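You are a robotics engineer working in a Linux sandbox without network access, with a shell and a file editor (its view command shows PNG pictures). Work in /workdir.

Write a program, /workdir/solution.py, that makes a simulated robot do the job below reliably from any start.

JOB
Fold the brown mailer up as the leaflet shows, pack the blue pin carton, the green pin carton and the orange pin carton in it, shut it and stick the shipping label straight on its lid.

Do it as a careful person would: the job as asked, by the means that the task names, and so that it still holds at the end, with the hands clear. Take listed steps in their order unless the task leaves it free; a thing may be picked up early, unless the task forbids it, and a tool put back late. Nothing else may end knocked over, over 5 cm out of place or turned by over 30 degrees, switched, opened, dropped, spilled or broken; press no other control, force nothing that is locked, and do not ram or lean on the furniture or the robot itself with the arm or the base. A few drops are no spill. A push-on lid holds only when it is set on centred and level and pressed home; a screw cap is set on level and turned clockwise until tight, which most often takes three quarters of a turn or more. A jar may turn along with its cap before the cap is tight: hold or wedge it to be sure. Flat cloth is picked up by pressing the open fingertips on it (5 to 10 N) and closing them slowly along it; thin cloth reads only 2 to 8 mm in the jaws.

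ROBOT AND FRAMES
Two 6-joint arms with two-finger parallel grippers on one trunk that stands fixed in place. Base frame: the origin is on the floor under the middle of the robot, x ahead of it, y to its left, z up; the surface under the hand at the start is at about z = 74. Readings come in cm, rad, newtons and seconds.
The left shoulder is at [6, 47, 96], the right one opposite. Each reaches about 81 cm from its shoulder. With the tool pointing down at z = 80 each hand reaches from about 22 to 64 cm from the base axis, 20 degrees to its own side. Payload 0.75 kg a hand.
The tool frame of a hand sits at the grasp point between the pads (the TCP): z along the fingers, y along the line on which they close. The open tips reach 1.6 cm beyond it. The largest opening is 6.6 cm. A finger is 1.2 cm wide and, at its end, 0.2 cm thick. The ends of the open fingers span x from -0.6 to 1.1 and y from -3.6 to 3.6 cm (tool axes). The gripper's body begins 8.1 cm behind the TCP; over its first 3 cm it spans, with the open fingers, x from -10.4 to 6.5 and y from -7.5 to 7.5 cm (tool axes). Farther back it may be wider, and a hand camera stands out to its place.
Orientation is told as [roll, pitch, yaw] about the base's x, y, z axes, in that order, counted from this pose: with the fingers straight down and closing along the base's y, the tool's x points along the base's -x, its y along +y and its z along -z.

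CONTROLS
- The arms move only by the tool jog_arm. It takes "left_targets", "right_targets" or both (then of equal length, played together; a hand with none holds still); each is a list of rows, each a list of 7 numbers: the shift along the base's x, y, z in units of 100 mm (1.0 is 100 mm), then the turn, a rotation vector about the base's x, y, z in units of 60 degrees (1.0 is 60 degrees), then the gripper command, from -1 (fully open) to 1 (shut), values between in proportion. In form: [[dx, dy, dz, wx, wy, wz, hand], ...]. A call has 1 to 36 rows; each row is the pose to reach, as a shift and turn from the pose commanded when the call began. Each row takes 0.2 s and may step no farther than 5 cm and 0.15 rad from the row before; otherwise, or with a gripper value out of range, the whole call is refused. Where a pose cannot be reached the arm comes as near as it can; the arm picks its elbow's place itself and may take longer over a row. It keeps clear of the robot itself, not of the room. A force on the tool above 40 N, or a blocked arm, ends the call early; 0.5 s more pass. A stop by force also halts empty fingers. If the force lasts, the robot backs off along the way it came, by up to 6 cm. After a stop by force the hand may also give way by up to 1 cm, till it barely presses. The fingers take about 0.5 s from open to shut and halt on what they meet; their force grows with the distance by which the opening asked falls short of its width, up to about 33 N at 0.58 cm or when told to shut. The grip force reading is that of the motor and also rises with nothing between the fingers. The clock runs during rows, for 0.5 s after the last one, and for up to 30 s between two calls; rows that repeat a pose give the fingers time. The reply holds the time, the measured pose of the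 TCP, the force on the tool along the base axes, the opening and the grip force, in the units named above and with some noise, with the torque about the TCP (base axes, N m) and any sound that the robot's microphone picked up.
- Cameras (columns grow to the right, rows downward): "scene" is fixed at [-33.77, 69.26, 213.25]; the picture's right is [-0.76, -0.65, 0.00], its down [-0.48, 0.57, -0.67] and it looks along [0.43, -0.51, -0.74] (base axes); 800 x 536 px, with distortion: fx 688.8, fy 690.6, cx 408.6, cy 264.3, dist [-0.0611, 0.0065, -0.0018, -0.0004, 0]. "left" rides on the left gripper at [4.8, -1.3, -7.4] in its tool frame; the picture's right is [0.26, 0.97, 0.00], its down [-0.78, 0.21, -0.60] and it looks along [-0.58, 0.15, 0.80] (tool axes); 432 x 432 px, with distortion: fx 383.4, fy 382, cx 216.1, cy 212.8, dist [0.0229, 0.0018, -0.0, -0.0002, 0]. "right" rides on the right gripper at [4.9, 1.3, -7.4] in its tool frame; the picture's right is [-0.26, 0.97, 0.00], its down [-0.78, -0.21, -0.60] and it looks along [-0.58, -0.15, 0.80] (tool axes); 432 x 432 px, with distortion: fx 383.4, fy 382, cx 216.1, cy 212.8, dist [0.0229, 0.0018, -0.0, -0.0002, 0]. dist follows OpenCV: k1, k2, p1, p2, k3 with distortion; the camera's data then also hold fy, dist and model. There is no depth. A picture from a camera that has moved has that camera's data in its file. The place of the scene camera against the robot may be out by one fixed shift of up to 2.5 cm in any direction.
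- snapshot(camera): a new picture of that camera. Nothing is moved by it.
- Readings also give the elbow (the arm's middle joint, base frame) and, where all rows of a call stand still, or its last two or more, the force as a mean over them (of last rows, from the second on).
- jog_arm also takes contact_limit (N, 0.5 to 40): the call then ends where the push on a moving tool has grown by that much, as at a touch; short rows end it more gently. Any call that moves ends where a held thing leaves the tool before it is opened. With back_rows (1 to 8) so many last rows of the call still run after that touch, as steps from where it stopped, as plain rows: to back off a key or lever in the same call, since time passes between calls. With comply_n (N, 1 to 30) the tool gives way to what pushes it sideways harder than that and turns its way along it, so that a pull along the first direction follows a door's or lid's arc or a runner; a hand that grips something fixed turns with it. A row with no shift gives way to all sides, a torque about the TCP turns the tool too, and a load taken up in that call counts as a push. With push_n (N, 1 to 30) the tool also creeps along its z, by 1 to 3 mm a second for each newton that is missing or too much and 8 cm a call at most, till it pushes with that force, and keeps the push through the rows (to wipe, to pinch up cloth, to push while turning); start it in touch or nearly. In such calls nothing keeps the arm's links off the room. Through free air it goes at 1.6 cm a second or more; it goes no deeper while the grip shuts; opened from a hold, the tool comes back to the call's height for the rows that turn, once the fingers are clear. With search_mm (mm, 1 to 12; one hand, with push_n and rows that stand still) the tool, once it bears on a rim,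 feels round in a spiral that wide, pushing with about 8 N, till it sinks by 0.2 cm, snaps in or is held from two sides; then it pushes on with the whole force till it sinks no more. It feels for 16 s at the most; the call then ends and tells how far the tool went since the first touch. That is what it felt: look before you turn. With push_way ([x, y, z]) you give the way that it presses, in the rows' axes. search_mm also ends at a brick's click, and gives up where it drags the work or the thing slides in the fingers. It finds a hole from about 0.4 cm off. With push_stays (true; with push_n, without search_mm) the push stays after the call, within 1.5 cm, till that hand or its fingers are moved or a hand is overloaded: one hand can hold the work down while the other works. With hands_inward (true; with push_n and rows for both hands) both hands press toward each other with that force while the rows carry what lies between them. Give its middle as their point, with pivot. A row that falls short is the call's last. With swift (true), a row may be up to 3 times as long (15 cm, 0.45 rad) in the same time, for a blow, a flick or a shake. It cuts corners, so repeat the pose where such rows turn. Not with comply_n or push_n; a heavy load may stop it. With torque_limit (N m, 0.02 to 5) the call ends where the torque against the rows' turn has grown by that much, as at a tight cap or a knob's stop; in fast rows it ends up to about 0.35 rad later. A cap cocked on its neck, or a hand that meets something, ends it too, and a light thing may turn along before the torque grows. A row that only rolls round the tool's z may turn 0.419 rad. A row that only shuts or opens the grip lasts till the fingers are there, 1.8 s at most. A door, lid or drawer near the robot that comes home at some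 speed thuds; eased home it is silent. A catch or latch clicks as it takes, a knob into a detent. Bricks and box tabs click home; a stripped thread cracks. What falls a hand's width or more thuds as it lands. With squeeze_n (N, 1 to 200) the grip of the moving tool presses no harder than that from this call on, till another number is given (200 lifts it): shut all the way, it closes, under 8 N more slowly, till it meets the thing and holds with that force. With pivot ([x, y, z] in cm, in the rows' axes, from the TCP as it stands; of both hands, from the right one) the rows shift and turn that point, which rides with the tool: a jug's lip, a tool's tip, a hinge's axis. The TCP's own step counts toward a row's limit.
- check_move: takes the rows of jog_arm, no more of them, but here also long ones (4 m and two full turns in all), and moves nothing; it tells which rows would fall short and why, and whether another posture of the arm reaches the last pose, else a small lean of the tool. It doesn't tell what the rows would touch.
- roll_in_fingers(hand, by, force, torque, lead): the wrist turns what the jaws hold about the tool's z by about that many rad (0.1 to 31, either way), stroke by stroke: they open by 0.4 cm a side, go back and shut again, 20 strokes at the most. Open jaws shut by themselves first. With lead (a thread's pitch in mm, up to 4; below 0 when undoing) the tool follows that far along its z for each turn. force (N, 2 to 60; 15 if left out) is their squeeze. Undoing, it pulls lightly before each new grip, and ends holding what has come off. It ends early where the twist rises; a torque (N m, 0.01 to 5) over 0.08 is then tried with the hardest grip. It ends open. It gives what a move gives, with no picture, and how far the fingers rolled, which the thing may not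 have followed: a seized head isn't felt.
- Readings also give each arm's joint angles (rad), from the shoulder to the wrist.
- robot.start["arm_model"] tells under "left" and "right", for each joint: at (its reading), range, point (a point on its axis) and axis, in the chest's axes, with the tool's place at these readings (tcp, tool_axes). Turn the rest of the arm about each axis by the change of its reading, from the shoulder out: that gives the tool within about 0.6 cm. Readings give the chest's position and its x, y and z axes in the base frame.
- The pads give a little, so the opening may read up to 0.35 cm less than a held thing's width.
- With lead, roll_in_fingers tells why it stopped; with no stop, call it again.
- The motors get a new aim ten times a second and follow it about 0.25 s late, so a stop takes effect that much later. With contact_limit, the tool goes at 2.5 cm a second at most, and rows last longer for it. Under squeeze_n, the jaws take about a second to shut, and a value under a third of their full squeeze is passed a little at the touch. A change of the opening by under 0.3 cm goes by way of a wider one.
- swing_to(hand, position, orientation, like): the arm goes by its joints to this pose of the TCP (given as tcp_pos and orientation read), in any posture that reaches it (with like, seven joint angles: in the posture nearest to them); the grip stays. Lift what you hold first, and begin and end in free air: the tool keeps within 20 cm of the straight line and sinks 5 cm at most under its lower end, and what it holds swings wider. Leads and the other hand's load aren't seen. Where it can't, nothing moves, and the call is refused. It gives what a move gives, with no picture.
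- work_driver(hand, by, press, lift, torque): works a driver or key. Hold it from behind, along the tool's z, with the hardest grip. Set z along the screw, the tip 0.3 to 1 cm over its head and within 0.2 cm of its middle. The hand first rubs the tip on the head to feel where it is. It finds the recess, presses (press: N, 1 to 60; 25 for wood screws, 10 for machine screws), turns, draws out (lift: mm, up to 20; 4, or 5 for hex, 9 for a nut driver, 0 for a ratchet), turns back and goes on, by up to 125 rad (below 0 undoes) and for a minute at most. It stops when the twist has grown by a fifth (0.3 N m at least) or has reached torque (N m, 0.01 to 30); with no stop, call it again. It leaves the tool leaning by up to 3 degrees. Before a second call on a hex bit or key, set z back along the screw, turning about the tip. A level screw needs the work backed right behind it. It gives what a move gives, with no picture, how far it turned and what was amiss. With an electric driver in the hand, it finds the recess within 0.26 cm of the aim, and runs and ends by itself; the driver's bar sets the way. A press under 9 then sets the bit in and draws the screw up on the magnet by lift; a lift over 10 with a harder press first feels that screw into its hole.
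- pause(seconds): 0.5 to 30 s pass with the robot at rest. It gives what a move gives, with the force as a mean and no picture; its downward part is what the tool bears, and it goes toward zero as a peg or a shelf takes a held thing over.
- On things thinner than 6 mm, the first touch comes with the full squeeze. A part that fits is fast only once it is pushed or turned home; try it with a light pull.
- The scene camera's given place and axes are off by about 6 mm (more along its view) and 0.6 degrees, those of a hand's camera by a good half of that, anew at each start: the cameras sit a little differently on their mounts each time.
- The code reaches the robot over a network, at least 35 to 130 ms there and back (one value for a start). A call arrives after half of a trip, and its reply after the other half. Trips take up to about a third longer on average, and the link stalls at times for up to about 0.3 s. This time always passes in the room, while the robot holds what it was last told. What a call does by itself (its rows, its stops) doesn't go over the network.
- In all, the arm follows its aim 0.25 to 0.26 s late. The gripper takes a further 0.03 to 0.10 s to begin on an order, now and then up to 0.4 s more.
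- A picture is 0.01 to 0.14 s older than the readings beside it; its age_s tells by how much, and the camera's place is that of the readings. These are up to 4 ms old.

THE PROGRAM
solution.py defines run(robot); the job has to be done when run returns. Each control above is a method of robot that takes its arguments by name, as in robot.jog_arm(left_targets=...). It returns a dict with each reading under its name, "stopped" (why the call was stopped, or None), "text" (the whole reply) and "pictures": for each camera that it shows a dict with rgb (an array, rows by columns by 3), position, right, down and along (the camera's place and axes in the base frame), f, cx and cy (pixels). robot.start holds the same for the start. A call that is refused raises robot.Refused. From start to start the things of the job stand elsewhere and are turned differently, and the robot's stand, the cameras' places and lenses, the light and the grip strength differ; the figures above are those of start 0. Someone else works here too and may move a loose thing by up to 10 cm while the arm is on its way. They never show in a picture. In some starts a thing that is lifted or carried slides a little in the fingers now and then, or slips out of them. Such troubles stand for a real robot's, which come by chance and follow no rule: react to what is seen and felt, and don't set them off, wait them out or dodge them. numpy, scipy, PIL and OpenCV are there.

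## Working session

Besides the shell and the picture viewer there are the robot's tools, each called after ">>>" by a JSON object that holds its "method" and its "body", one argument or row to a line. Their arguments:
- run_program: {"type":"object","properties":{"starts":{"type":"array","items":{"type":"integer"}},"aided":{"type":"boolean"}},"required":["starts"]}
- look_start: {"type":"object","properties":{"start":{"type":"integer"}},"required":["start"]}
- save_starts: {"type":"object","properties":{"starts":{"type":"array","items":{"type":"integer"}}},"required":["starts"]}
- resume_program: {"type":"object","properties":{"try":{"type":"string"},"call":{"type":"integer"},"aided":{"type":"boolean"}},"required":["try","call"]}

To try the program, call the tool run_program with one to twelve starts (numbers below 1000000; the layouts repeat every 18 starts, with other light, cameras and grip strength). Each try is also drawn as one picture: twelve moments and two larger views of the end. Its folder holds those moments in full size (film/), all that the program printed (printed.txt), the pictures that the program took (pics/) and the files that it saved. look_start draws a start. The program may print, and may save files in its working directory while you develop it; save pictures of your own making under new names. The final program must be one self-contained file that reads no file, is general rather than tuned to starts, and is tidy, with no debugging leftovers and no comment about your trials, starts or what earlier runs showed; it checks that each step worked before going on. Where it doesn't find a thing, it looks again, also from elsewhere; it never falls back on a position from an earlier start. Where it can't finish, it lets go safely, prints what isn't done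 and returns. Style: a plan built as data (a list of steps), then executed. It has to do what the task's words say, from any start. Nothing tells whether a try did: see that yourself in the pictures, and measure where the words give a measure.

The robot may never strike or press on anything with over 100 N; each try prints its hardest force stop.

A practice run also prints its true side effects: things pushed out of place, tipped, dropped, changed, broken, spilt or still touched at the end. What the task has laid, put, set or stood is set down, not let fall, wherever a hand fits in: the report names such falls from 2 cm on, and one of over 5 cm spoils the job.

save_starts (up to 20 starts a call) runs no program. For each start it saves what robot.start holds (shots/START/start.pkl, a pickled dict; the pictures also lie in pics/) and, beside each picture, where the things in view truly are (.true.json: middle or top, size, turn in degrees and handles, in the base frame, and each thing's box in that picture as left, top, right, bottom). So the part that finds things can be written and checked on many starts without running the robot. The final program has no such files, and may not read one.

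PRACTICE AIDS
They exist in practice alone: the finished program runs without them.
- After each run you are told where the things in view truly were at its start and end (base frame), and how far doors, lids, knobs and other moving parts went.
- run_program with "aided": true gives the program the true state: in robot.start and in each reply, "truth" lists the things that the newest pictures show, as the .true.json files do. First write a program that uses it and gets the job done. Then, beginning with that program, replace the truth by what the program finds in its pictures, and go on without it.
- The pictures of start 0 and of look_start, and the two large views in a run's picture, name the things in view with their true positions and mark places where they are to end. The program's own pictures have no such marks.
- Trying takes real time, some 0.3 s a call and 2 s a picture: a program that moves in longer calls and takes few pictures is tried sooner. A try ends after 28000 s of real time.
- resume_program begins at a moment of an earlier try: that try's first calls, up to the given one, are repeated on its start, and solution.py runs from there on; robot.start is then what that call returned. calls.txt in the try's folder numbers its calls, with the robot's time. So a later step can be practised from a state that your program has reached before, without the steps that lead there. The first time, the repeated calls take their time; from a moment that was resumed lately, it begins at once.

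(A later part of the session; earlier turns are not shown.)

>>> {"method": "run_program", "body": {
  "starts": [18,20,21,22,23,24,26,27,29,30],
  "aided": true
}}

```text
start 18: the program ran to its end; ended at 795 s after 445 calls; force stops 0; side effects: none; picture: runs/088_start18/film.png
truly, at the start (base frame, cm): brown mailer middle [32.5, -18.5, 74.1], turned -100.0 degrees; blue pin carton middle [54.3, 12.3, 74.8], turned 23.0 degrees; brown mailer inside top [32.9, -18.6, 74.3], turned -100.0 degrees; green pin carton middle [39.7, 23.6, 74.8], turned -7.0 degrees; orange pin carton middle [59.0, 23.5, 74.8], turned -173.0 degrees; shipping label middle [36.8, -55.5, 81.5], turned -114.0 degrees; brown mailer left inner wall middle [36.5, 3.5, 74.1], turned to 0.0 degrees (shut 90.0, open 0.0); brown mailer left wall top middle [35.8, -0.3, 74.1], turned to 0.0 degrees (shut 90.0, open 0.0); brown mailer right back ear middle [39.2, -33.0, 74.1], turned to 0.0 degrees (shut 90.0, open 0.0); brown mailer left outer wall middle [35.1, -4.2, 74.1], turned to -0.0 degrees (shut 90.0, open 0.0); brown mailer right lid wing middle [48.4, -34.0, 74.1], turned to 0.0 degrees (shut 90.0, open 0.0); brown mailer left front ear middle [25.8, -4.1, 74.1], turned to -0.0 degrees (shut 90.0, open 0.0); brown mailer back wall middle [41.7, -20.2, 74.1], turned to -0.0 degrees (shut 90.0, open 0.0); brown mailer lid middle [50.7, -21.8, 74.1], turned to -0.0 degrees (shut 90.0, open 0.0); brown mailer right outer wall middle [29.9, -32.8, 74.1], turned to -0.0 degrees (shut 90.0, open 0.0); brown mailer left back ear middle [43.8, -7.3, 74.1], turned to 0.0 degrees (shut 90.0, open 0.0)
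truly, at the end (base frame, cm): shipping label middle [38.0, 2.3, 81.4], turned -90.0 degrees; brown mailer left wall top middle [38.2, 13.1, 81.5], turned to 79.6 degrees (shut 90.0, open 0.0); brown mailer left front ear middle [34.6, 13.2, 77.9], turned to 89.8 degrees (shut 90.0, open 0.0); brown mailer left outer wall middle [38.2, 13.4, 77.8], turned to 89.7 degrees (shut 90.0, open 0.0); brown mailer left lid wing middle [38.4, 12.1, 78.5], turned to 93.4 degrees (shut 90.0, open 0.0); brown mailer left inner wall middle [38.2, 12.7, 78.0], turned to 99.7 degrees (shut 90.0, open 0.0); brown mailer right wall top middle [37.6, -7.9, 81.5], turned to 79.4 degrees (shut 90.0, open 0.0); brown mailer right front ear middle [34.0, -7.8, 77.9], turned to 89.7 degrees (shut 90.0, open 0.0); brown mailer right outer wall middle [37.6, -8.2, 77.8], turned to 89.7 degrees (shut 90.0, open 0.0); brown mailer right inner wall middle [37.6, -7.5, 78.0], turned to 100.0 degrees (shut 90.0, open 0.0); brown mailer lid middle [37.9, 2.6, 81.2], turned to 91.5 degrees (shut 90.0, open 0.0); brown mailer front wall middle [31.8, 2.8, 77.7], turned to 82.8 degrees (shut 90.0, open 0.0); brown mailer tuck flap middle [32.5, 2.8, 77.7], turned to 88.0 degrees (shut 90.0, open 0.0); brown mailer back wall middle [43.5, 2.4, 77.8], turned to 90.9 degrees (shut 90.0, open 0.0); label feeder middle [39.2, -56.6, 77.7], turned -115.0 degrees
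truly, parts that move: brown mailer left inner wall turns from 90 (shut) to 0 (open) degrees: 0 at the start, 0 to 135.3 on the way, 99.7 at the end; brown mailer left wall top turns from 90 (shut) to 0 (open) degrees: 0 at the start, -3.4 to 92.2 on the way, 79.6 at the end; brown mailer right back ear turns from 90 (shut) to 0 (open) degrees: 0 at the start, -63.4 to 158.1 on the way, 89.5 at the end; brown mailer left outer wall turns from 90 (shut) to 0 (open) degrees: -0 at the start, -0.1 to 90.4 on the way, 89.7 at the end; brown mailer right lid wing turns from 90 (shut) to 0 (open) degrees: 0 at the start, 0 to 172 on the way, 93.6 at the end; brown mailer left front ear turns from 90 (shut) to 0 (open) degrees: -0 at the start, -0 to 156.1 on the way, 89.8 at the end; brown mailer back wall turns from 90 (shut) to 0 (open) degrees: -0 at the start, -0 to 158.6 on the way, 90.9 at the end; brown mailer lid turns from 90 (shut) to 0 (open) degrees: -0 at the start, -16 to 91.5 on the way, 91.5 at the end

start 20: the program ran to its end; ended at 792 s after 450 calls; force stops 0; side effects: none; picture: runs/088_start20/film.png
truly, at the start (base frame, cm): brown mailer middle [32.5, 13.6, 74.1], turned -110.0 degrees; blue pin carton middle [45.3, 55.8, 74.8], turned 16.0 degrees; brown mailer inside top [32.9, 13.4, 74.3], turned -110.0 degrees; green pin carton middle [51.7, 34.1, 74.8], turned -104.0 degrees; orange pin carton middle [26.7, 43.2, 74.8], turned 39.0 degrees; shipping label middle [49.5, -32.1, 81.5], turned -67.0 degrees; brown mailer right outer wall middle [27.5, 0.0, 74.1], turned to -0.0 degrees (shut 90.0, open 0.0); brown mailer right wall top middle [26.2, -3.8, 74.1], turned to 0.0 degrees (shut 90.0, open 0.0);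 brown mailer right back ear middle [36.6, -1.8, 74.1], turned to 0.0 degrees (shut 90.0, open 0.0); brown mailer right inner wall middle [24.8, -7.5, 74.1], turned to 0.0 degrees (shut 90.0, open 0.0); brown mailer front wall middle [23.8, 16.8, 74.1], turned to -0.0 degrees (shut 90.0, open 0.0); brown mailer back wall middle [41.3, 10.4, 74.1], turned to -0.0 degrees (shut 90.0, open 0.0); brown mailer right lid wing middle [45.5, -4.4, 74.1], turned to 0.0 degrees (shut 90.0, open 0.0); brown mailer left inner wall middle [40.2, 34.6, 74.1], turned to 0.0 degrees (shut 90.0, open 0.0); brown mailer lid middle [49.8, 7.3, 74.1], turned to -0.0 degrees (shut 90.0, open 0.0); brown mailer left wall top middle [38.8, 30.9, 74.1], turned to 0.0 degrees (shut 90.0, open 0.0)
truly, at the end (base frame, cm): shipping label middle [39.5, 0.5, 81.4], turned -93.0 degrees; brown mailer left wall top middle [40.3, 11.0, 81.5], turned to 80.9 degrees (shut 90.0, open 0.0); brown mailer right wall top middle [38.9, -9.9, 81.5], turned to 83.5 degrees (shut 90.0, open 0.0); brown mailer left front ear middle [36.8, 11.3, 77.9], turned to 89.8 degrees (shut 90.0, open 0.0); brown mailer right front ear middle [35.3, -9.7, 77.9], turned to 89.9 degrees (shut 90.0, open 0.0); brown mailer left outer wall middle [40.3, 11.4, 77.8], turned to 89.7 degrees (shut 90.0, open 0.0); brown mailer left inner wall middle [40.3, 10.7, 78.0], turned to 98.5 degrees (shut 90.0, open 0.0); brown mailer left lid wing middle [40.6, 10.1, 78.5], turned to 93.2 degrees (shut 90.0, open 0.0); brown mailer right outer wall middle [38.8, -10.3, 77.8], turned to 89.7 degrees (shut 90.0, open 0.0); brown mailer right inner wall middle [38.9, -9.6, 77.9], turned to 95.9 degrees (shut 90.0, open 0.0); label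 feeder middle [51.9, -31.0, 77.7], turned -67.0 degrees; brown mailer lid middle [39.7, 0.5, 81.2], turned to 92.4 degrees (shut 90.0, open 0.0); brown mailer front wall middle [33.5, 1.0, 77.7], turned to 83.0 degrees (shut 90.0, open 0.0); brown mailer tuck flap middle [34.3, 0.9, 77.7], turned to 87.0 degrees (shut 90.0, open 0.0); brown mailer back wall middle [45.2, 0.2, 77.8], turned to 90.1 degrees (shut 90.0, open 0.0)
truly, parts that move: brown mailer right outer wall turns from 90 (shut) to 0 (open) degrees: -0 at the start, -2.2 to 91.4 on the way, 89.7 at the end; brown mailer right wall top turns from 90 (shut) to 0 (open) degrees: 0 at the start, -4.3 to 95.2 on the way, 83.5 at the end; brown mailer right back ear turns from 90 (shut) to 0 (open) degrees: 0 at the start, -65.5 to 158.2 on the way, 89.5 at the end; brown mailer right inner wall turns from 90 (shut) to 0 (open) degrees: 0 at the start, -4.5 to 128.9 on the way, 95.9 at the end; brown mailer front wall turns from 90 (shut) to 0 (open) degrees: -0 at the start, -0 to 101.1 on the way, 83 at the end; brown mailer back wall turns from 90 (shut) to 0 (open) degrees: -0 at the start, -0 to 159.1 on the way, 90.1 at the end; brown mailer right lid wing turns from 90 (shut) to 0 (open) degrees: 0 at the start, -1.7 to 172 on the way, 99.2 at the end; brown mailer left inner wall turns from 90 (shut) to 0 (open) degrees: 0 at the start, 0 to 138.6 on the way, 98.5 at the end

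start 21: the program ran to its end; ended at 661 s after 377 calls; force stops 0; side effects: none; picture: runs/088_start21/film.png
truly, at the start (base frame, cm): brown mailer middle [29.8, -5.0, 74.1], turned -61.0 degrees; blue pin carton middle [35.8, 21.3, 74.8], turned -7.0 degrees; brown mailer inside top [30.1, -4.8, 74.3], turned -61.0 degrees; green pin carton middle [31.9, 30.0, 74.8], turned 7.0 degrees; orange pin carton middle [43.4, 36.2, 74.8], turned 177.0 degrees; shipping label middle [51.3, -38.6, 81.5], turned -57.0 degrees; brown mailer back wall middle [38.0, -0.5, 74.1], turned to -0.0 degrees (shut 90.0, open 0.0); brown mailer right outer wall middle [36.7, -17.7, 74.1], turned to 0.0 degrees (shut 90.0, open 0.0); brown mailer right back ear middle [44.0, -12.0, 74.1], turned to 0.0 degrees (shut 90.0, open 0.0); brown mailer left back ear middle [31.6, 10.8, 74.1], turned to 0.0 degrees (shut 90.0, open 0.0); brown mailer front wall middle [21.6, -9.4, 74.1], turned to -0.0 degrees (shut 90.0, open 0.0); brown mailer right wall top middle [38.6, -21.2, 74.1], turned to 0.0 degrees (shut 90.0, open 0.0); brown mailer right front ear middle [27.9, -20.8, 74.1], turned to -0.0 degrees (shut 90.0, open 0.0); brown mailer left lid wing middle [40.0, 14.7, 74.1], turned to -0.0 degrees (shut 90.0, open 0.0); brown mailer left wall top middle [20.9, 11.3, 74.1], turned to 0.0 degrees (shut 90.0, open 0.0); brown mailer left outer wall middle [22.8, 7.8, 74.1], turned to -0.0 degrees (shut 90.0, open 0.0)
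truly, at the end (base frame, cm): brown mailer middle [40.0, 3.9, 74.1], turned -91.0 degrees; shipping label middle [40.5, 3.5, 81.4], turned -89.0 degrees; brown mailer left wall top middle [40.1, 14.4, 81.5], turned to 81.4 degrees (shut 90.0, open 0.0); brown mailer left front ear middle [36.6, 14.5, 77.9], turned to 89.8 degrees (shut 90.0, open 0.0); brown mailer left outer wall middle [40.1, 14.8, 77.8], turned to 89.7 degrees (shut 90.0, open 0.0); brown mailer left inner wall middle [40.1, 14.1, 78.0], turned to 98.0 degrees (shut 90.0, open 0.0); brown mailer left lid wing middle [40.7, 13.1, 78.5], turned to 99.9 degrees (shut 90.0, open 0.0); brown mailer left back ear middle [43.4, 14.4, 77.7], turned to 89.5 degrees (shut 90.0, open 0.0); brown mailer right wall top middle [39.8, -6.6, 81.5], turned to 81.4 degrees (shut 90.0, open 0.0); brown mailer right front ear middle [36.3, -6.5, 77.9], turned to 89.8 degrees (shut 90.0, open 0.0); brown mailer right outer wall middle [39.8, -6.9, 77.8], turned to 89.7 degrees (shut 90.0, open 0.0); brown mailer right inner wall middle [39.8, -6.2, 78.0], turned to 98.0 degrees (shut 90.0, open 0.0); brown mailer lid middle [40.4, 3.9, 81.2], turned to 94.2 degrees (shut 90.0, open 0.0); brown mailer front wall middle [33.9, 4.0, 77.7], turned to 82.9 degrees (shut 90.0, open 0.0); brown mailer tuck flap middle [34.8, 4.0, 77.7], turned to 85.1 degrees (shut 90.0, open 0.0); label feeder middle [53.5, -37.2, 77.7], turned -57.0 degrees
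truly, parts that move: brown mailer back wall turns from 90 (shut) to 0 (open) degrees: -0 at the start, -0 to 155.5 on the way, 88.2 at the end; brown mailer right outer wall turns from 90 (shut) to 0 (open) degrees: 0 at the start, -1.6 to 90.4 on the way, 89.7 at the end; brown mailer right back ear turns from 90 (shut) to 0 (open) degrees: 0 at the start, -53.1 to 162.2 on the way, 89.5 at the end; brown mailer left back ear turns from 90 (shut) to 0 (open) degrees: 0 at the start, -53.1 to 162.6 on the way, 89.5 at the end; brown mailer front wall turns from 90 (shut) to 0 (open) degrees: -0 at the start, -0 to 101.9 on the way, 82.9 at the end; brown mailer right wall top turns from 90 (shut) to 0 (open) degrees: 0 at the start, -3.5 to 93.2 on the way, 81.4 at the end; brown mailer right front ear turns from 90 (shut) to 0 (open) degrees: -0 at the start, -0 to 156.4 on the way, 89.8 at the end; brown mailer left lid wing turns from 90 (shut) to 0 (open) degrees: -0 at the start, -5.7 to 172 on the way, 99.9 at the end

start 22: the program ran to its end; ended at 357 s after 299 calls; force stops 0; side effects: none; picture: runs/088_start22/film.png
truly, at the start (base frame, cm): brown mailer middle [34.8, -12.6, 74.1], turned -123.0 degrees; blue pin carton middle [26.9, 18.6, 74.8], turned 12.0 degrees; brown mailer inside top [35.1, -12.8, 74.3], turned -123.0 degrees; green pin carton middle [45.5, 21.8, 74.8], turned 12.0 degrees; orange pin carton middle [37.5, 40.9, 74.8], turned -131.0 degrees; shipping label middle [50.0, -43.7, 81.5], turned -75.0 degrees; brown mailer back wall middle [42.6, -17.7, 74.1], turned to -0.0 degrees (shut 90.0, open 0.0); brown mailer lid middle [50.3, -22.6, 74.1], turned to -0.0 degrees (shut 90.0, open 0.0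); brown mailer right back ear middle [35.4, -28.5, 74.1], turned to 0.0 degrees (shut 90.0, open 0.0); brown mailer right lid wing middle [43.5, -33.0, 74.1], turned to 0.0 degrees (shut 90.0, open 0.0); brown mailer right outer wall middle [26.9, -24.8, 74.1], turned to -0.0 degrees (shut 90.0, open 0.0); brown mailer tuck flap middle [57.7, -27.4, 74.1], turned to -0.0 degrees (shut 90.0, open 0.0); brown mailer left back ear middle [49.6, -6.6, 74.1], turned to 0.0 degrees (shut 90.0, open 0.0); brown mailer right wall top middle [24.8, -28.1, 74.1], turned to 0.0 degrees (shut 90.0, open 0.0); brown mailer left lid wing middle [57.0, -12.1, 74.1], turned to 0.0 degrees (shut 90.0, open 0.0); label feeder middle [52.5, -43.0, 77.7], turned -75.0 degrees
truly, at the end (base frame, cm): brown mailer middle [32.1, 4.4, 74.2], turned -92.0 degrees; blue pin carton middle [26.3, 42.1, 74.8], turned 29.0 degrees; brown mailer inside top [32.5, 4.3, 74.3], turned -92.0 degrees; orange pin carton middle [37.5, 40.9, 74.8], turned -131.0 degrees; shipping label middle [50.0, -43.7, 81.5], turned -75.0 degrees; brown mailer left inner wall middle [32.9, 26.8, 74.3], turned to 0.3 degrees (shut 90.0, open 0.0); brown mailer left wall top middle [32.8, 22.8, 74.2], turned to 0.5 degrees (shut 90.0, open 0.0); brown mailer left outer wall middle [32.6, 18.9, 74.2], turned to 0.3 degrees (shut 90.0, open 0.0); brown mailer right inner wall middle [31.3, -18.0, 74.4], turned to 2.0 degrees (shut 90.0, open 0.0); brown mailer left front ear middle [23.4, 17.7, 74.2], turned to 0.6 degrees (shut 90.0, open 0.0); brown mailer right wall top middle [31.5, -14.1, 74.2], turned to 1.3 degrees (shut 90.0, open 0.0); brown mailer left back ear middle [41.7, 17.1, 74.2], turned to 0.7 degrees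 (shut 90.0, open 0.0); brown mailer right outer wall middle [31.6, -10.1, 74.2], turned to 0.0 degrees (shut 90.0, open 0.0); brown mailer right front ear middle [22.5, -8.3, 74.2], turned to 0.7 degrees (shut 90.0, open 0.0); brown mailer right back ear middle [40.8, -9.0, 74.2], turned to 0.8 degrees (shut 90.0, open 0.0); brown mailer front wall middle [22.8, 4.7, 74.2], turned to 0.1 degrees (shut 90.0, open 0.0)
truly, parts that move: brown mailer back wall turns from 90 (shut) to 0 (open) degrees: -0 at the start, -0 to -0 on the way, -0 at the end; brown mailer lid turns from 90 (shut) to 0 (open) degrees: -0 at the start, -0 to -0 on the way, -0 at the end; brown mailer right back ear turns from 90 (shut) to 0 (open) degrees: 0 at the start, -0.1 to 0.9 on the way, 0.8 at the end; brown mailer right lid wing turns from 90 (shut) to 0 (open) degrees: 0 at the start, 0 to 0.1 on the way, 0.1 at the end; brown mailer right outer wall turns from 90 (shut) to 0 (open) degrees: -0 at the start, -0 to 4.5 on the way, 0 at the end; brown mailer tuck flap turns from 90 (shut) to 0 (open) degrees: -0 at the start, -0 to -0 on the way, -0 at the end; brown mailer left back ear turns from 90 (shut) to 0 (open) degrees: 0 at the start, 0 to 0.7 on the way, 0.7 at the end; brown mailer right wall top turns from 90 (shut) to 0 (open) degrees: 0 at the start, -0.1 to 5.3 on the way, 1.3 at the end

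start 23: the program ran to its end; ended at 685 s after 389 calls; force stops 0; side effects: none; picture: runs/088_start23/film.png
truly, at the start (base frame, cm): brown mailer middle [30.0, -4.6, 74.1], turned -74.0 degrees; blue pin carton middle [40.6, 30.5, 74.8], turned -8.0 degrees; brown mailer inside top [30.4, -4.5, 74.3], turned -74.0 degrees; green pin carton middle [33.8, 37.0, 74.8], turned 3.0 degrees; orange pin carton middle [42.5, 49.4, 74.8], turned -54.0 degrees; shipping label middle [45.7, -34.4, 81.5], turned -85.0 degrees; brown mailer back wall middle [39.0, -2.1, 74.1], turned to -0.0 degrees (shut 90.0, open 0.0); brown mailer right back ear middle [42.3, -14.7, 74.1], turned to 0.0 degrees (shut 90.0, open 0.0); brown mailer lid middle [47.8, 0.4, 74.1], turned to -0.0 degrees (shut 90.0, open 0.0); brown mailer right outer wall middle [33.9, -18.6, 74.1], turned to -0.0 degrees (shut 90.0, open 0.0); brown mailer front wall middle [21.1, -7.1, 74.1], turned to -0.0 degrees (shut 90.0, open 0.0); brown mailer left back ear middle [35.3, 10.4, 74.1], turned to 0.0 degrees (shut 90.0, open 0.0); brown mailer left outer wall middle [26.1, 9.4, 74.1], turned to -0.0 degrees (shut 90.0, open 0.0); brown mailer right lid wing middle [51.0, -11.6, 74.1], turned to 0.0 degrees (shut 90.0, open 0.0); brown mailer right wall top middle [35.0, -22.4, 74.1], turned to 0.0 degrees (shut 90.0, open 0.0); brown mailer right front ear middle [24.7, -19.6, 74.1], turned to -0.0 degrees (shut 90.0, open 0.0)
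truly, at the end (base frame, cm): shipping label middle [38.5, -1.3, 81.4], turned -90.0 degrees; brown mailer right wall top middle [38.0, -11.4, 81.5], turned to 80.7 degrees (shut 90.0, open 0.0); brown mailer left wall top middle [38.5, 9.7, 81.5], turned to 80.8 degrees (shut 90.0, open 0.0); brown mailer right front ear middle [34.4, -11.3, 77.9], turned to 89.8 degrees (shut 90.0, open 0.0); brown mailer right outer wall middle [38.0, -11.7, 77.8], turned to 89.7 degrees (shut 90.0, open 0.0); brown mailer left front ear middle [34.9, 9.7, 77.9], turned to 89.8 degrees (shut 90.0, open 0.0); brown mailer right inner wall middle [38.0, -11.0, 78.0], turned to 98.6 degrees (shut 90.0, open 0.0); brown mailer right lid wing middle [38.2, -10.1, 78.5], turned to 99.0 degrees (shut 90.0, open 0.0); brown mailer left outer wall middle [38.5, 10.0, 77.8], turned to 89.7 degrees (shut 90.0, open 0.0); brown mailer left inner wall middle [38.5, 9.3, 78.0], turned to 98.6 degrees (shut 90.0, open 0.0); brown mailer left lid wing middle [38.7, 8.7, 78.5], turned to 93.0 degrees (shut 90.0, open 0.0); label feeder middle [48.3, -34.2, 77.7], turned -85.0 degrees; brown mailer lid middle [38.3, -0.8, 81.2], turned to 91.7 degrees (shut 90.0, open 0.0); brown mailer front wall middle [32.1, -0.7, 77.7], turned to 82.9 degrees (shut 90.0, open 0.0); brown mailer tuck flap middle [32.8, -0.7, 77.7], turned to 87.8 degrees (shut 90.0, open 0.0); brown mailer back wall middle [43.8, -1.0, 77.8], turned to 90.7 degrees (shut 90.0, open 0.0)
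truly, parts that move: brown mailer back wall turns from 90 (shut) to 0 (open) degrees: -0 at the start, -0 to 156.9 on the way, 90.7 at the end; brown mailer right back ear turns from 90 (shut) to 0 (open) degrees: 0 at the start, -58.1 to 154.9 on the way, 89.5 at the end; brown mailer lid turns from 90 (shut) to 0 (open) degrees: -0 at the start, -12.5 to 91.7 on the way, 91.7 at the end; brown mailer right outer wall turns from 90 (shut) to 0 (open) degrees: -0 at the start, -0.7 to 90.4 on the way, 89.7 at the end; brown mailer front wall turns from 90 (shut) to 0 (open) degrees: -0 at the start, -0 to 102 on the way, 82.9 at the end; brown mailer left back ear turns from 90 (shut) to 0 (open) degrees: 0 at the start, -58.1 to 166.4 on the way, 89.5 at the end; brown mailer left outer wall turns from 90 (shut) to 0 (open) degrees: -0 at the start, -0.1 to 90.4 on the way, 89.7 at the end; brown mailer right lid wing turns from 90 (shut) to 0 (open) degrees: 0 at the start, -1.4 to 172 on the way, 99 at the end

start 24: the program ran to its end; ended at 646 s after 368 calls; force stops 0; side effects: none; picture: runs/088_start24/film.png
truly, at the start (base frame, cm): brown mailer middle [34.8, -8.6, 74.1], turned -70.0 degrees; blue pin carton middle [42.3, 25.1, 74.8], turned -2.0 degrees; brown mailer inside top [35.2, -8.4, 74.3], turned -70.0 degrees; green pin carton middle [42.2, 31.6, 74.8], turned 8.0 degrees; orange pin carton middle [46.2, 43.7, 74.8], turned -103.0 degrees; shipping label middle [49.2, -41.2, 81.5], turned -60.0 degrees; brown mailer front wall middle [26.1, -11.7, 74.1], turned to -0.0 degrees (shut 90.0, open 0.0); brown mailer back wall middle [43.6, -5.4, 74.1], turned to -0.0 degrees (shut 90.0, open 0.0); brown mailer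 left inner wall middle [27.3, 12.5, 74.1], turned to 0.0 degrees (shut 90.0, open 0.0); brown mailer left wall top middle [28.6, 8.9, 74.1], turned to 0.0 degrees (shut 90.0, open 0.0); brown mailer right outer wall middle [39.7, -22.2, 74.1], turned to -0.0 degrees (shut 90.0, open 0.0); brown mailer right front ear middle [30.6, -23.9, 74.1], turned to -0.0 degrees (shut 90.0, open 0.0); brown mailer left outer wall middle [30.0, 5.1, 74.1], turned to -0.0 degrees (shut 90.0, open 0.0); brown mailer left back ear middle [39.1, 6.8, 74.1], turned to 0.0 degrees (shut 90.0, open 0.0); brown mailer right back ear middle [47.8, -17.8, 74.1], turned to 0.0 degrees (shut 90.0, open 0.0); brown mailer left front ear middle [21.8, 0.6, 74.1], turned to -0.0 degrees (shut 90.0, open 0.0)
truly, at the end (base frame, cm): shipping label middle [39.4, 4.0, 81.4], turned -93.0 degrees; brown mailer left wall top middle [39.9, 14.7, 81.5], turned to 81.4 degrees (shut 90.0, open 0.0); brown mailer left front ear middle [36.4, 14.9, 77.9], turned to 89.9 degrees (shut 90.0, open 0.0); brown mailer left outer wall middle [40.0, 15.0, 77.8], turned to 89.7 degrees (shut 90.0, open 0.0); brown mailer left inner wall middle [39.9, 14.3, 78.0], turned to 98.0 degrees (shut 90.0, open 0.0); brown mailer left lid wing middle [40.3, 13.7, 78.5], turned to 93.8 degrees (shut 90.0, open 0.0); brown mailer right wall top middle [38.6, -6.3, 81.5], turned to 81.8 degrees (shut 90.0, open 0.0); brown mailer right front ear middle [35.0, -6.0, 77.9], turned to 89.9 degrees (shut 90.0, open 0.0); brown mailer right outer wall middle [38.6, -6.6, 77.8], turned to 89.7 degrees (shut 90.0, open 0.0); brown mailer right inner wall middle [38.6, -5.9, 78.0], turned to 97.6 degrees (shut 90.0, open 0.0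); brown mailer lid middle [39.5, 4.2, 81.2], turned to 93.1 degrees (shut 90.0, open 0.0); brown mailer front wall middle [33.2, 4.6, 77.7], turned to 82.9 degrees (shut 90.0, open 0.0); brown mailer tuck flap middle [34.0, 4.5, 77.7], turned to 86.2 degrees (shut 90.0, open 0.0); label feeder middle [51.4, -39.9, 77.7], turned -60.0 degrees; brown mailer back wall middle [44.9, 3.8, 77.8], turned to 89.3 degrees (shut 90.0, open 0.0)
truly, parts that move: brown mailer front wall turns from 90 (shut) to 0 (open) degrees: -0 at the start, -1 to 101.3 on the way, 82.9 at the end; brown mailer back wall turns from 90 (shut) to 0 (open) degrees: -0 at the start, -0 to 158.3 on the way, 89.3 at the end; brown mailer left inner wall turns from 90 (shut) to 0 (open) degrees: 0 at the start, -0.1 to 138.9 on the way, 98 at the end; brown mailer left wall top turns from 90 (shut) to 0 (open) degrees: 0 at the start, -3.5 to 88.7 on the way, 81.4 at the end; brown mailer right outer wall turns from 90 (shut) to 0 (open) degrees: -0 at the start, -1.8 to 90.4 on the way, 89.7 at the end; brown mailer right front ear turns from 90 (shut) to 0 (open) degrees: -0 at the start, -0 to 157.5 on the way, 89.9 at the end; brown mailer left outer wall turns from 90 (shut) to 0 (open) degrees: -0 at the start, -2.2 to 90.4 on the way, 89.7 at the end; brown mailer left back ear turns from 90 (shut) to 0 (open) degrees: 0 at the start, -62.4 to 164.2 on the way, 89.5 at the end

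start 26: the program ran to its end; ended at 702 s after 418 calls; force stops 0; side effects: none; picture: runs/088_start26/film.png
truly, at the start (base frame, cm): brown mailer middle [29.0, 0.3, 74.1], turned -60.0 degrees; blue pin carton middle [39.1, 30.6, 74.8], turned -14.0 degrees; brown mailer inside top [29.3, 0.5, 74.3], turned -60.0 degrees; green pin carton middle [41.3, 38.2, 74.8], turned 0.0 degrees; orange pin carton middle [25.7, 46.5, 74.8], turned 13.0 degrees; shipping label middle [34.5, -42.2, 81.5], turned -65.0 degrees; brown mailer right outer wall middle [36.3, -12.2, 74.1], turned to -0.0 degrees (shut 90.0, open 0.0); brown mailer right back ear middle [43.4, -6.3, 74.1], turned to 0.0 degrees (shut 90.0, open 0.0); brown mailer back wall middle [37.0, 5.0, 74.1], turned to -0.0 degrees (shut 90.0, open 0.0); brown mailer right wall top middle [38.3, -15.7, 74.1], turned to 0.0 degrees (shut 90.0, open 0.0); brown mailer right front ear middle [27.6, -15.5, 74.1], turned to -0.0 degrees (shut 90.0, open 0.0); brown mailer front wall middle [21.0, -4.3, 74.1], turned to -0.0 degrees (shut 90.0, open 0.0); brown mailer right inner wall middle [40.2, -19.1, 74.1], turned to 0.0 degrees (shut 90.0, open 0.0); brown mailer right lid wing middle [51.1, -1.2, 74.1], turned to 0.0 degrees (shut 90.0, open 0.0); brown mailer lid middle [44.9, 9.6, 74.1], turned to -0.0 degrees (shut 90.0, open 0.0); brown mailer left lid wing middle [38.6, 20.3, 74.1], turned to 0.0 degrees (shut 90.0, open 0.0)
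truly, at the end (base frame, cm): shipping label middle [39.9, 1.4, 81.4], turned -87.0 degrees; brown mailer left wall top middle [39.6, 12.4, 81.5], turned to 82.4 degrees (shut 90.0, open 0.0); brown mailer left front ear middle [36.0, 12.3, 77.9], turned to 89.9 degrees (shut 90.0, open 0.0); brown mailer left outer wall middle [39.6, 12.7, 77.8], turned to 89.7 degrees (shut 90.0, open 0.0); brown mailer left inner wall middle [39.6, 12.0, 77.9], turned to 96.9 degrees (shut 90.0, open 0.0); brown mailer right wall top middle [39.7, -8.6, 81.5], turned to 81.8 degrees (shut 90.0, open 0.0); brown mailer left lid wing middle [39.9, 11.4, 78.5], turned to 93.4 degrees (shut 90.0, open 0.0); brown mailer right front ear middle [36.2, -8.7, 77.9], turned to 89.9 degrees (shut 90.0, open 0.0); label feeder middle [36.9, -41.0, 77.7], turned -65.0 degrees; brown mailer right outer wall middle [39.8, -9.0, 77.8], turned to 89.7 degrees (shut 90.0, open 0.0); brown mailer right inner wall middle [39.7, -8.3, 78.0], turned to 97.6 degrees (shut 90.0, open 0.0); brown mailer lid middle [39.8, 1.9, 81.2], turned to 92.4 degrees (shut 90.0, open 0.0); brown mailer front wall middle [33.6, 1.8, 77.7], turned to 83.0 degrees (shut 90.0, open 0.0); brown mailer tuck flap middle [34.3, 1.8, 77.7], turned to 87.0 degrees (shut 90.0, open 0.0); brown mailer back wall middle [45.3, 1.9, 77.8], turned to 90.0 degrees (shut 90.0, open 0.0)
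truly, parts that move: brown mailer right outer wall turns from 90 (shut) to 0 (open) degrees: -0 at the start, -0.8 to 90.4 on the way, 89.7 at the end; brown mailer right back ear turns from 90 (shut) to 0 (open) degrees: 0 at the start, -57.9 to 158.8 on the way, 89.5 at the end; brown mailer back wall turns from 90 (shut) to 0 (open) degrees: -0 at the start, -0 to 157 on the way, 90 at the end; brown mailer right wall top turns from 90 (shut) to 0 (open) degrees: 0 at the start, -3.5 to 89.2 on the way, 81.8 at the end; brown mailer right front ear turns from 90 (shut) to 0 (open) degrees: -0 at the start, -0 to 157 on the way, 89.9 at the end; brown mailer front wall turns from 90 (shut) to 0 (open) degrees: -0 at the start, -0.8 to 102.2 on the way, 83 at the end; brown mailer right inner wall turns from 90 (shut) to 0 (open) degrees: 0 at the start, -0.6 to 138.1 on the way, 97.6 at the end; brown mailer right lid wing turns from 90 (shut) to 0 (open) degrees: 0 at the start, -7.1 to 172 on the way, 93.4 at the end

start 27: the program ran to its end; ended at 752 s after 450 calls; force stops 0; side effects: none; picture: runs/088_start27/film.png
truly, at the start (base frame, cm): brown mailer middle [32.5, -5.7, 74.1], turned -102.0 degrees; blue pin carton middle [50.7, 23.2, 74.8], turned -35.0 degrees; brown mailer inside top [32.9, -5.8, 74.3], turned -102.0 degrees; green pin carton middle [41.7, 33.3, 74.8], turned 6.0 degrees; orange pin carton middle [31.9, 47.3, 74.8], turned 117.0 degrees; shipping label middle [37.0, -44.2, 81.5], turned -124.0 degrees; brown mailer front wall middle [23.4, -3.8, 74.1], turned to -0.0 degrees (shut 90.0, open 0.0); brown mailer left inner wall middle [37.1, 16.2, 74.1], turned to 0.0 degrees (shut 90.0, open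 0.0); brown mailer left wall top middle [36.3, 12.4, 74.1], turned to 0.0 degrees (shut 90.0, open 0.0); brown mailer left front ear middle [26.2, 8.9, 74.1], turned to -0.0 degrees (shut 90.0, open 0.0); brown mailer left outer wall middle [35.5, 8.5, 74.1], turned to -0.0 degrees (shut 90.0, open 0.0); brown mailer right front ear middle [20.8, -16.5, 74.1], turned to -0.0 degrees (shut 90.0, open 0.0); brown mailer right outer wall middle [29.5, -19.9, 74.1], turned to -0.0 degrees (shut 90.0, open 0.0); brown mailer back wall middle [41.6, -7.6, 74.1], turned to -0.0 degrees (shut 90.0, open 0.0); brown mailer right wall top middle [28.6, -23.8, 74.1], turned to 0.0 degrees (shut 90.0, open 0.0); brown mailer left back ear middle [44.1, 5.1, 74.1], turned to 0.0 degrees (shut 90.0, open 0.0)
truly, at the end (base frame, cm): brown mailer middle [40.3, 4.8, 74.1], turned -94.0 degrees; shipping label middle [41.0, 4.3, 81.4], turned -94.0 degrees; brown mailer left wall top middle [41.1, 15.3, 81.5], turned to 79.4 degrees (shut 90.0, open 0.0); brown mailer left front ear middle [37.5, 15.6, 77.9], turned to 89.5 degrees (shut 90.0, open 0.0); brown mailer left outer wall middle [41.1, 15.7, 77.8], turned to 89.7 degrees (shut 90.0, open 0.0); brown mailer left inner wall middle [41.0, 14.9, 78.0], turned to 100.0 degrees (shut 90.0, open 0.0); brown mailer left lid wing middle [41.6, 14.3, 78.5], turned to 94.2 degrees (shut 90.0, open 0.0); brown mailer left back ear middle [44.3, 15.1, 77.7], turned to 89.5 degrees (shut 90.0, open 0.0); brown mailer right wall top middle [39.6, -5.7, 81.5], turned to 87.2 degrees (shut 90.0, open 0.0); brown mailer front wall middle [34.3, 5.2, 77.8], turned to 83.6 degrees (shut 90.0, open 0.0); brown mailer lid middle [40.7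, 4.8, 81.2], turned to 94.4 degrees (shut 90.0, open 0.0); brown mailer tuck flap middle [35.1, 5.2, 77.7], turned to 84.8 degrees (shut 90.0, open 0.0); brown mailer right front ear middle [36.1, -5.4, 77.9], turned to 89.5 degrees (shut 90.0, open 0.0); brown mailer right outer wall middle [39.6, -6.0, 77.8], turned to 89.6 degrees (shut 90.0, open 0.0); brown mailer right inner wall middle [39.6, -5.3, 77.9], turned to 92.3 degrees (shut 90.0, open 0.0); label feeder middle [39.2, -45.6, 77.7], turned -125.0 degrees
truly, parts that move: brown mailer front wall turns from 90 (shut) to 0 (open) degrees: -0 at the start, -0 to 102.4 on the way, 83.6 at the end; brown mailer left inner wall turns from 90 (shut) to 0 (open) degrees: 0 at the start, -0.1 to 137.9 on the way, 100 at the end; brown mailer left wall top turns from 90 (shut) to 0 (open) degrees: 0 at the start, -3.7 to 92.4 on the way, 79.4 at the end; brown mailer left front ear turns from 90 (shut) to 0 (open) degrees: -0 at the start, -0 to 157.4 on the way, 89.5 at the end; brown mailer left outer wall turns from 90 (shut) to 0 (open) degrees: -0 at the start, -1.3 to 90.4 on the way, 89.7 at the end; brown mailer right front ear turns from 90 (shut) to 0 (open) degrees: -0 at the start, -0 to 155.6 on the way, 89.5 at the end; brown mailer right outer wall turns from 90 (shut) to 0 (open) degrees: -0 at the start, -2.2 to 94.1 on the way, 89.6 at the end; brown mailer back wall turns from 90 (shut) to 0 (open) degrees: -0 at the start, -0 to 160.1 on the way, 88 at the end

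start 29: the program ran to its end; ended at 883 s after 516 calls; force stops 0; side effects: none; picture: runs/088_start29/film.png
truly, at the start (base frame, cm): brown mailer middle [29.4, 0.6, 74.1], turned -99.0 degrees; blue pin carton middle [53.3, 25.0, 74.8], turned 15.0 degrees; brown mailer inside top [29.8, 0.6, 74.3], turned -99.0 degrees; green pin carton middle [39.1, 39.4, 74.8], turned 0.0 degrees; orange pin carton middle [39.3, 53.3, 74.8], turned 145.0 degrees; shipping label middle [43.8, -36.7, 81.5], turned -71.0 degrees; brown mailer back wall middle [38.6, -0.9, 74.1], turned to -0.0 degrees (shut 90.0, open 0.0); brown mailer right back ear middle [36.3, -13.7, 74.1], turned to 0.0 degrees (shut 90.0, open 0.0); brown mailer lid middle [47.6, -2.4, 74.1], turned to -0.0 degrees (shut 90.0, open 0.0); brown mailer right outer wall middle [27.0, -13.7, 74.1], turned to -0.0 degrees (shut 90.0, open 0.0); brown mailer left inner wall middle [33.1, 22.7, 74.1], turned to 0.0 degrees (shut 90.0, open 0.0); brown mailer front wall middle [20.3, 2.1, 74.1], turned to -0.0 degrees (shut 90.0, open 0.0); brown mailer left wall top middle [32.5, 18.9, 74.1], turned to 0.0 degrees (shut 90.0, open 0.0); brown mailer right lid wing middle [45.5, -14.6, 74.1], turned to 0.0 degrees (shut 90.0, open 0.0); brown mailer left back ear middle [40.6, 12.0, 74.1], turned to 0.0 degrees (shut 90.0, open 0.0); brown mailer right wall top middle [26.4, -17.6, 74.1], turned to 0.0 degrees (shut 90.0, open 0.0)
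truly, at the end (base frame, cm): brown mailer middle [39.2, -0.4, 74.1], turned -94.0 degrees; shipping label middle [39.1, -0.6, 81.4], turned -93.0 degrees; brown mailer right wall top middle [38.5, -10.9, 81.5], turned to 79.2 degrees (shut 90.0, open 0.0); brown mailer left wall top middle [39.9, 10.1, 81.5], turned to 79.0 degrees (shut 90.0, open 0.0); brown mailer right front ear middle [34.9, -10.6, 78.0], turned to 89.8 degrees (shut 90.0, open 0.0); brown mailer left front ear middle [36.4, 10.3, 78.0], turned to 89.7 degrees (shut 90.0, open 0.0); brown mailer right outer wall middle [38.5, -11.2, 77.8], turned to 89.7 degrees (shut 90.0, open 0.0); brown mailer right inner wall middle [38.5, -10.5, 78.0], turned to 100.1 degrees (shut 90.0, open 0.0); brown mailer right lid wing middle [39.0, -9.7, 78.5], turned to 99.4 degrees (shut 90.0, open 0.0); brown mailer left outer wall middle [40.0, 10.4, 77.8], turned to 89.7 degrees (shut 90.0, open 0.0); brown mailer left inner wall middle [39.9, 9.7, 78.0], turned to 100.3 degrees (shut 90.0, open 0.0); brown mailer left lid wing middle [40.3, 9.1, 78.5], turned to 94.1 degrees (shut 90.0, open 0.0); label feeder middle [46.2, -35.8, 77.7], turned -71.0 degrees; brown mailer lid middle [39.4, -0.4, 81.2], turned to 93.0 degrees (shut 90.0, open 0.0); brown mailer front wall middle [33.1, 0.0, 77.7], turned to 82.8 degrees (shut 90.0, open 0.0); brown mailer tuck flap middle [33.9, 0.0, 77.7], turned to 86.4 degrees (shut 90.0, open 0.0)
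truly, parts that move: brown mailer back wall turns from 90 (shut) to 0 (open) degrees: -0 at the start, -0 to 156.1 on the way, 89.5 at the end; brown mailer right back ear turns from 90 (shut) to 0 (open) degrees: 0 at the start, -55.3 to 154.2 on the way, 89.5 at the end; brown mailer lid turns from 90 (shut) to 0 (open) degrees: -0 at the start, -13.8 to 93 on the way, 93 at the end; brown mailer right outer wall turns from 90 (shut) to 0 (open) degrees: -0 at the start, -2.4 to 90.4 on the way, 89.7 at the end; brown mailer left inner wall turns from 90 (shut) to 0 (open) degrees: 0 at the start, -0.4 to 130 on the way, 100.3 at the end; brown mailer front wall turns from 90 (shut) to 0 (open) degrees: -0 at the start, -0.8 to 102.4 on the way, 82.8 at the end; brown mailer left wall top turns from 90 (shut) to 0 (open) degrees: 0 at the start, -3.5 to 90.6 on the way, 79 at the end; brown mailer right lid wing turns from 90 (shut) to 0 (open) degrees: 0 at the start, -1.3 to 172 on the way, 99.4 at the end

start 30: the program ran to its end; ended at 387 s after 245 calls; force stops 3, the hardest at 41 N; side effects: none; picture: runs/088_start30/film.png
truly, at the start (base frame, cm): brown mailer middle [29.1, -18.3, 74.1], turned -120.0 degrees; blue pin carton middle [31.7, 16.6, 74.8], turned 175.0 degrees; brown mailer inside top [29.5, -18.5, 74.3], turned -120.0 degrees; green pin carton middle [36.1, 23.2, 74.8], turned -6.0 degrees; orange pin carton middle [38.7, 31.1, 74.8], turned 174.0 degrees; shipping label middle [45.0, -49.7, 81.5], turned -93.0 degrees; brown mailer back wall middle [37.2, -23.0, 74.1], turned to -0.0 degrees (shut 90.0, open 0.0); brown mailer lid middle [45.1, -27.5, 74.1], turned to -0.0 degrees (shut 90.0, open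 0.0); brown mailer left front ear middle [27.6, -2.5, 74.1], turned to -0.0 degrees (shut 90.0, open 0.0); brown mailer left back ear middle [43.5, -11.6, 74.1], turned to 0.0 degrees (shut 90.0, open 0.0); brown mailer right back ear middle [30.6, -34.2, 74.1], turned to 0.0 degrees (shut 90.0, open 0.0); brown mailer left inner wall middle [40.2, 1.1, 74.1], turned to 0.0 degrees (shut 90.0, open 0.0); brown mailer left outer wall middle [36.3, -5.8, 74.1], turned to -0.0 degrees (shut 90.0, open 0.0); brown mailer left wall top middle [38.3, -2.3, 74.1], turned to 0.0 degrees (shut 90.0, open 0.0); brown mailer left lid wing middle [51.2, -16.7, 74.1], turned to 0.0 degrees (shut 90.0, open 0.0); brown mailer front wall middle [21.1, -13.7, 74.1], turned to -0.0 degrees (shut 90.0, open 0.0)
truly, at the end (base frame, cm): brown mailer middle [46.9, 8.3, 74.1], turned -92.0 degrees; blue pin carton middle [55.9, 33.9, 74.8], turned 180.0 degrees; brown mailer inside top [47.3, 8.3, 74.3], turned -92.0 degrees; green pin carton middle [36.1, 45.7, 74.8], turned 0.0 degrees; orange pin carton middle [38.2, 37.8, 74.8], turned 180.0 degrees; shipping label middle [45.0, -49.7, 81.5], turned -93.0 degrees; brown mailer left front ear middle [39.6, 21.6, 77.0], turned to 0.1 degrees (shut 90.0, open 0.0); brown mailer left lid wing middle [54.1, 20.5, 86.8], turned to 0.1 degrees (shut 90.0, open 0.0); brown mailer right inner wall middle [46.3, -9.6, 83.3], turned to 3.3 degrees (shut 90.0, open 0.0); brown mailer front wall middle [39.1, 8.6, 77.1], turned to 54.1 degrees (shut 90.0, open 0.0); brown mailer left inner wall middle [47.6, 30.1, 76.2], turned to 33.1 degrees (shut 90.0, open 0.0); brown mailer left outer wall middle [47.4, 22.8, 74.2], turned to 0.2 degrees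 (shut 90.0, open 0.0); brown mailer left wall top middle [47.5, 26.8, 74.2], turned to 0.4 degrees (shut 90.0, open 0.0); brown mailer tuck flap middle [53.8, 8.1, 95.6], turned to 0.1 degrees (shut 90.0, open 0.0); brown mailer right wall top middle [46.4, -7.4, 80.1], turned to 1.0 degrees (shut 90.0, open 0.0); brown mailer left back ear middle [54.0, 21.1, 77.5], turned to -11.5 degrees (shut 90.0, open 0.0)
truly, parts that move: brown mailer back wall turns from 90 (shut) to 0 (open) degrees: -0 at the start, -0 to 151.9 on the way, 82.4 at the end; brown mailer lid turns from 90 (shut) to 0 (open) degrees: -0 at the start, -0.5 to 21.3 on the way, 7.8 at the end; brown mailer left front ear turns from 90 (shut) to 0 (open) degrees: -0 at the start, -0 to 0.1 on the way, 0.1 at the end; brown mailer left back ear turns from 90 (shut) to 0 (open) degrees: 0 at the start, -40.6 to 0.1 on the way, -11.5 at the end; brown mailer right back ear turns from 90 (shut) to 0 (open) degrees: 0 at the start, -40.6 to 166.4 on the way, 89.4 at the end; brown mailer left inner wall turns from 90 (shut) to 0 (open) degrees: 0 at the start, -0.1 to 73.9 on the way, 33.1 at the end; brown mailer left outer wall turns from 90 (shut) to 0 (open) degrees: -0 at the start, -0.1 to 3.3 on the way, 0.2 at the end; brown mailer left wall top turns from 90 (shut) to 0 (open) degrees: 0 at the start, 0 to 7.5 on the way, 0.4 at the end
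```

```bash
cd /workdir/dev; cat > tr.sh <<'E'
#!/bin/bash
for d in /workdir/runs/$1*; do echo "## ${d##*/}"; awk '/^==/{s=$2;c=$4} /^LOOK/&&/ok=False/{print "   ",s,substr($0,1,60)} !/^( \.|==|LOOK|BLOCK|HOVER|lane)/&&!/heard: click, click/{print "  ",s,c":",substr($0,1,130)}' $d/out.txt; done
E
chmod +x tr.sh; ./tr.sh 088
```

```text
## 088_start18
   make_room 27: make room: the carton is not in the hand
    square_walls_right LOOK 10 [165] r ok=False flaw=0.080 m=121 sh=0.74 e[ 0.64 -0
   lock_side_right 189: lock side: the right wall has not clicked home
   pack_carton3 343:    ! 352 ['stopped in row 17 (left hand): the held thing left the tool; the commanded pose is now the measured one']
   pack_carton3 343: pack carton: the carton is not in the hand
   shut_lid 398:    ! 402 ['stopped in row 5 (left hand): the held thing left the tool; the commanded pose is now the measured one']
## 088_start20
   make_room 27:    ! 34 ['stopped in row 7 (left hand): the held thing left the tool; the commanded pose is now the measured one']
   make_room 27: make room: the carton is not in the hand
   lock_side_right 169: lock side: the right wall has not clicked home
   pack_carton 304:    ! 313 ['stopped in row 11 (left hand): the held thing left the tool; the commanded pose is now the measured one']
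   pack_carton 304: pack carton: the carton is not in the hand
   fold_wings 376: fold wings: the wings have not folded over
   fold_wings+ 386: fold wings: the wings have not folded over
## 088_start21
   roll_side_right 162:    ! 168 ['stopped in row 2 (right hand): the held thing left the tool; the commanded pose is now the measured one']
   roll_side_left 229:    ! 235 ['stopped in row 2 (left hand): the held thing left the tool; the commanded pose is now the measured one']
   fold_wings 317: fold wings: the wings have not folded over
    fold_wings+ LOOK 28 [336] lr ok=False flaw=0.091 m=413 sh=0.90 e[0.11 0.
## 088_start22
   squeeze_flaps 72: squeeze flaps: the left flap has not come up
   squeeze_flaps+ 97: squeeze flaps: the left flap has not come up
   squeeze_flaps++ 120: squeeze flaps: the left flap has not come up
   squeeze_flaps+++ 145: squeeze flaps: the left flap has not come up
   squeeze_flaps++++ 169: squeeze flaps: the left flap has not come up
   squeeze_flaps+++++ 206: squeeze flaps: the left flap has not come up
   squeeze_flaps++++++ 242: squeeze flaps: the left flap has not come up
   squeeze_flaps+++++++ 280: squeeze flaps: the left flap has not come up
   squeeze_flaps+++++++ 280: GAVE UP
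## 088_start23
   start_back 93: start back: the back crease stands at 14 degrees
    start_back+ LOOK 6 [110] lr ok=False flaw=0.069 m=238 sh=0.61 e[-0.7   0
   fold_wings 328: fold wings: the wings have not folded over
    fold_wings+ LOOK 33 [347] lr ok=False flaw=0.074 m=477 sh=0.92 e[-0.63  
## 088_start24
   fold_wings 301: fold wings: the right wing crease stands at 82 degrees
## 088_start26
   squeeze_flaps 59: squeeze flaps: the left flap has not come up
   roll_side_right 177:    ! 183 ['stopped in row 2 (right hand): the held thing left the tool; the commanded pose is now the measured one']
   pack_carton2 284:    ! 293 ['stopped in row 20 (left hand): the held thing left the tool; the commanded pose is now the measured one']
   pack_carton2 284: pack carton: the carton is not in the hand
   pack_carton3 313:    ! 323 ['stopped in row 17 (left hand): the held thing left the tool; the commanded pose is now the measured one']
   pack_carton3 313: pack carton: the carton is not in the hand
    fold_wings LOOK 33 [372] lr ok=False flaw=0.108 m=439 sh=0.92 e[-0.28 -
## 088_start27
   lock_side_right 149: lock side: the right wall has not clicked home
   lock_side_right+ 207:    ! 208 ['stopped in row 6 (right hand): the held thing left the tool; the commanded pose is now the measured one']
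   pack_carton 283:    ! 293 ['stopped in row 7 (left hand): the held thing left the tool; the commanded pose is now the measured one']
   pack_carton 283: pack carton: the carton is not in the hand
   lay_label 380: lay label: the label is not on the lid
## 088_start29
   squeeze_flaps 60: squeeze flaps: the left flap has not come up
   roll_side_right 182:    ! 188 ['stopped in row 2 (right hand): the held thing left the tool; the commanded pose is now the measured one']
   flatten_top_right 192:    ! 201 ['stopped in row 4 (right hand): the held thing left the tool; the commanded pose is now the measured one']
   lock_side_right 202: lock side: the right wall has not clicked home
   lock_side_right+ 256: lock side: the right wall has not clicked home
   roll_side_left 361:    ! 367 ['stopped in row 2 (left hand): the held thing left the tool; the commanded pose is now the measured one']
   fold_wings 448: fold wings: the wings have not folded over
    fold_wings+ LOOK 35 [467] lr ok=False flaw=0.067 m=329 sh=0.86 e[-0.01 -
## 088_start30
   crease_back 89: crease back: the back crease stands at 67 degrees
   take_front 117: take front: the left hand has missed the front wall
    square_walls_right LOOK 13 [172] r ok=False flaw=0.131 m=114 sh=0.68 e[-0.07  0
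   roll_side_right 181: roll side: the right wall has not closed
    roll_side_right LOOK 17 [194] r ok=False flaw=0.375 m=19 sh=0.16 e[-3.1  -1.
    square_walls_right+ LOOK 20 [202] r ok=False flaw=0.143 m=75 sh=0.58 e[-0.15  1.
   roll_side_right+ 204:    ! 212 ['stopped in row 5 (right hand): the force on the tool passed its limit at 41 N (the readings are from after the stop); t
   roll_side_right+ 204: roll side: the arms were stopped: stopped in row 5 (right hand): the force on the tool passed its limit at 41 N (the readings are 
   roll_side_right++ 219:    ! 227 ['stopped in row 5 (right hand): the force on the tool passed its limit at 41 N (the readings are from after the stop); t
   roll_side_right++ 219: roll side: the arms were stopped: stopped in row 5 (right hand): the force on the tool passed its limit at 41 N (the readings are 
   roll_side_right+++ 234:    ! 242 ['stopped in row 5 (right hand): the force on the tool passed its limit at 40 N (the readings are from after the stop); t
   roll_side_right+++ 234: roll side: the arms were stopped: stopped in row 5 (right hand): the force on the tool passed its limit at 40 N (the readings are 
   roll_side_right+++ 234: GAVE UP
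```

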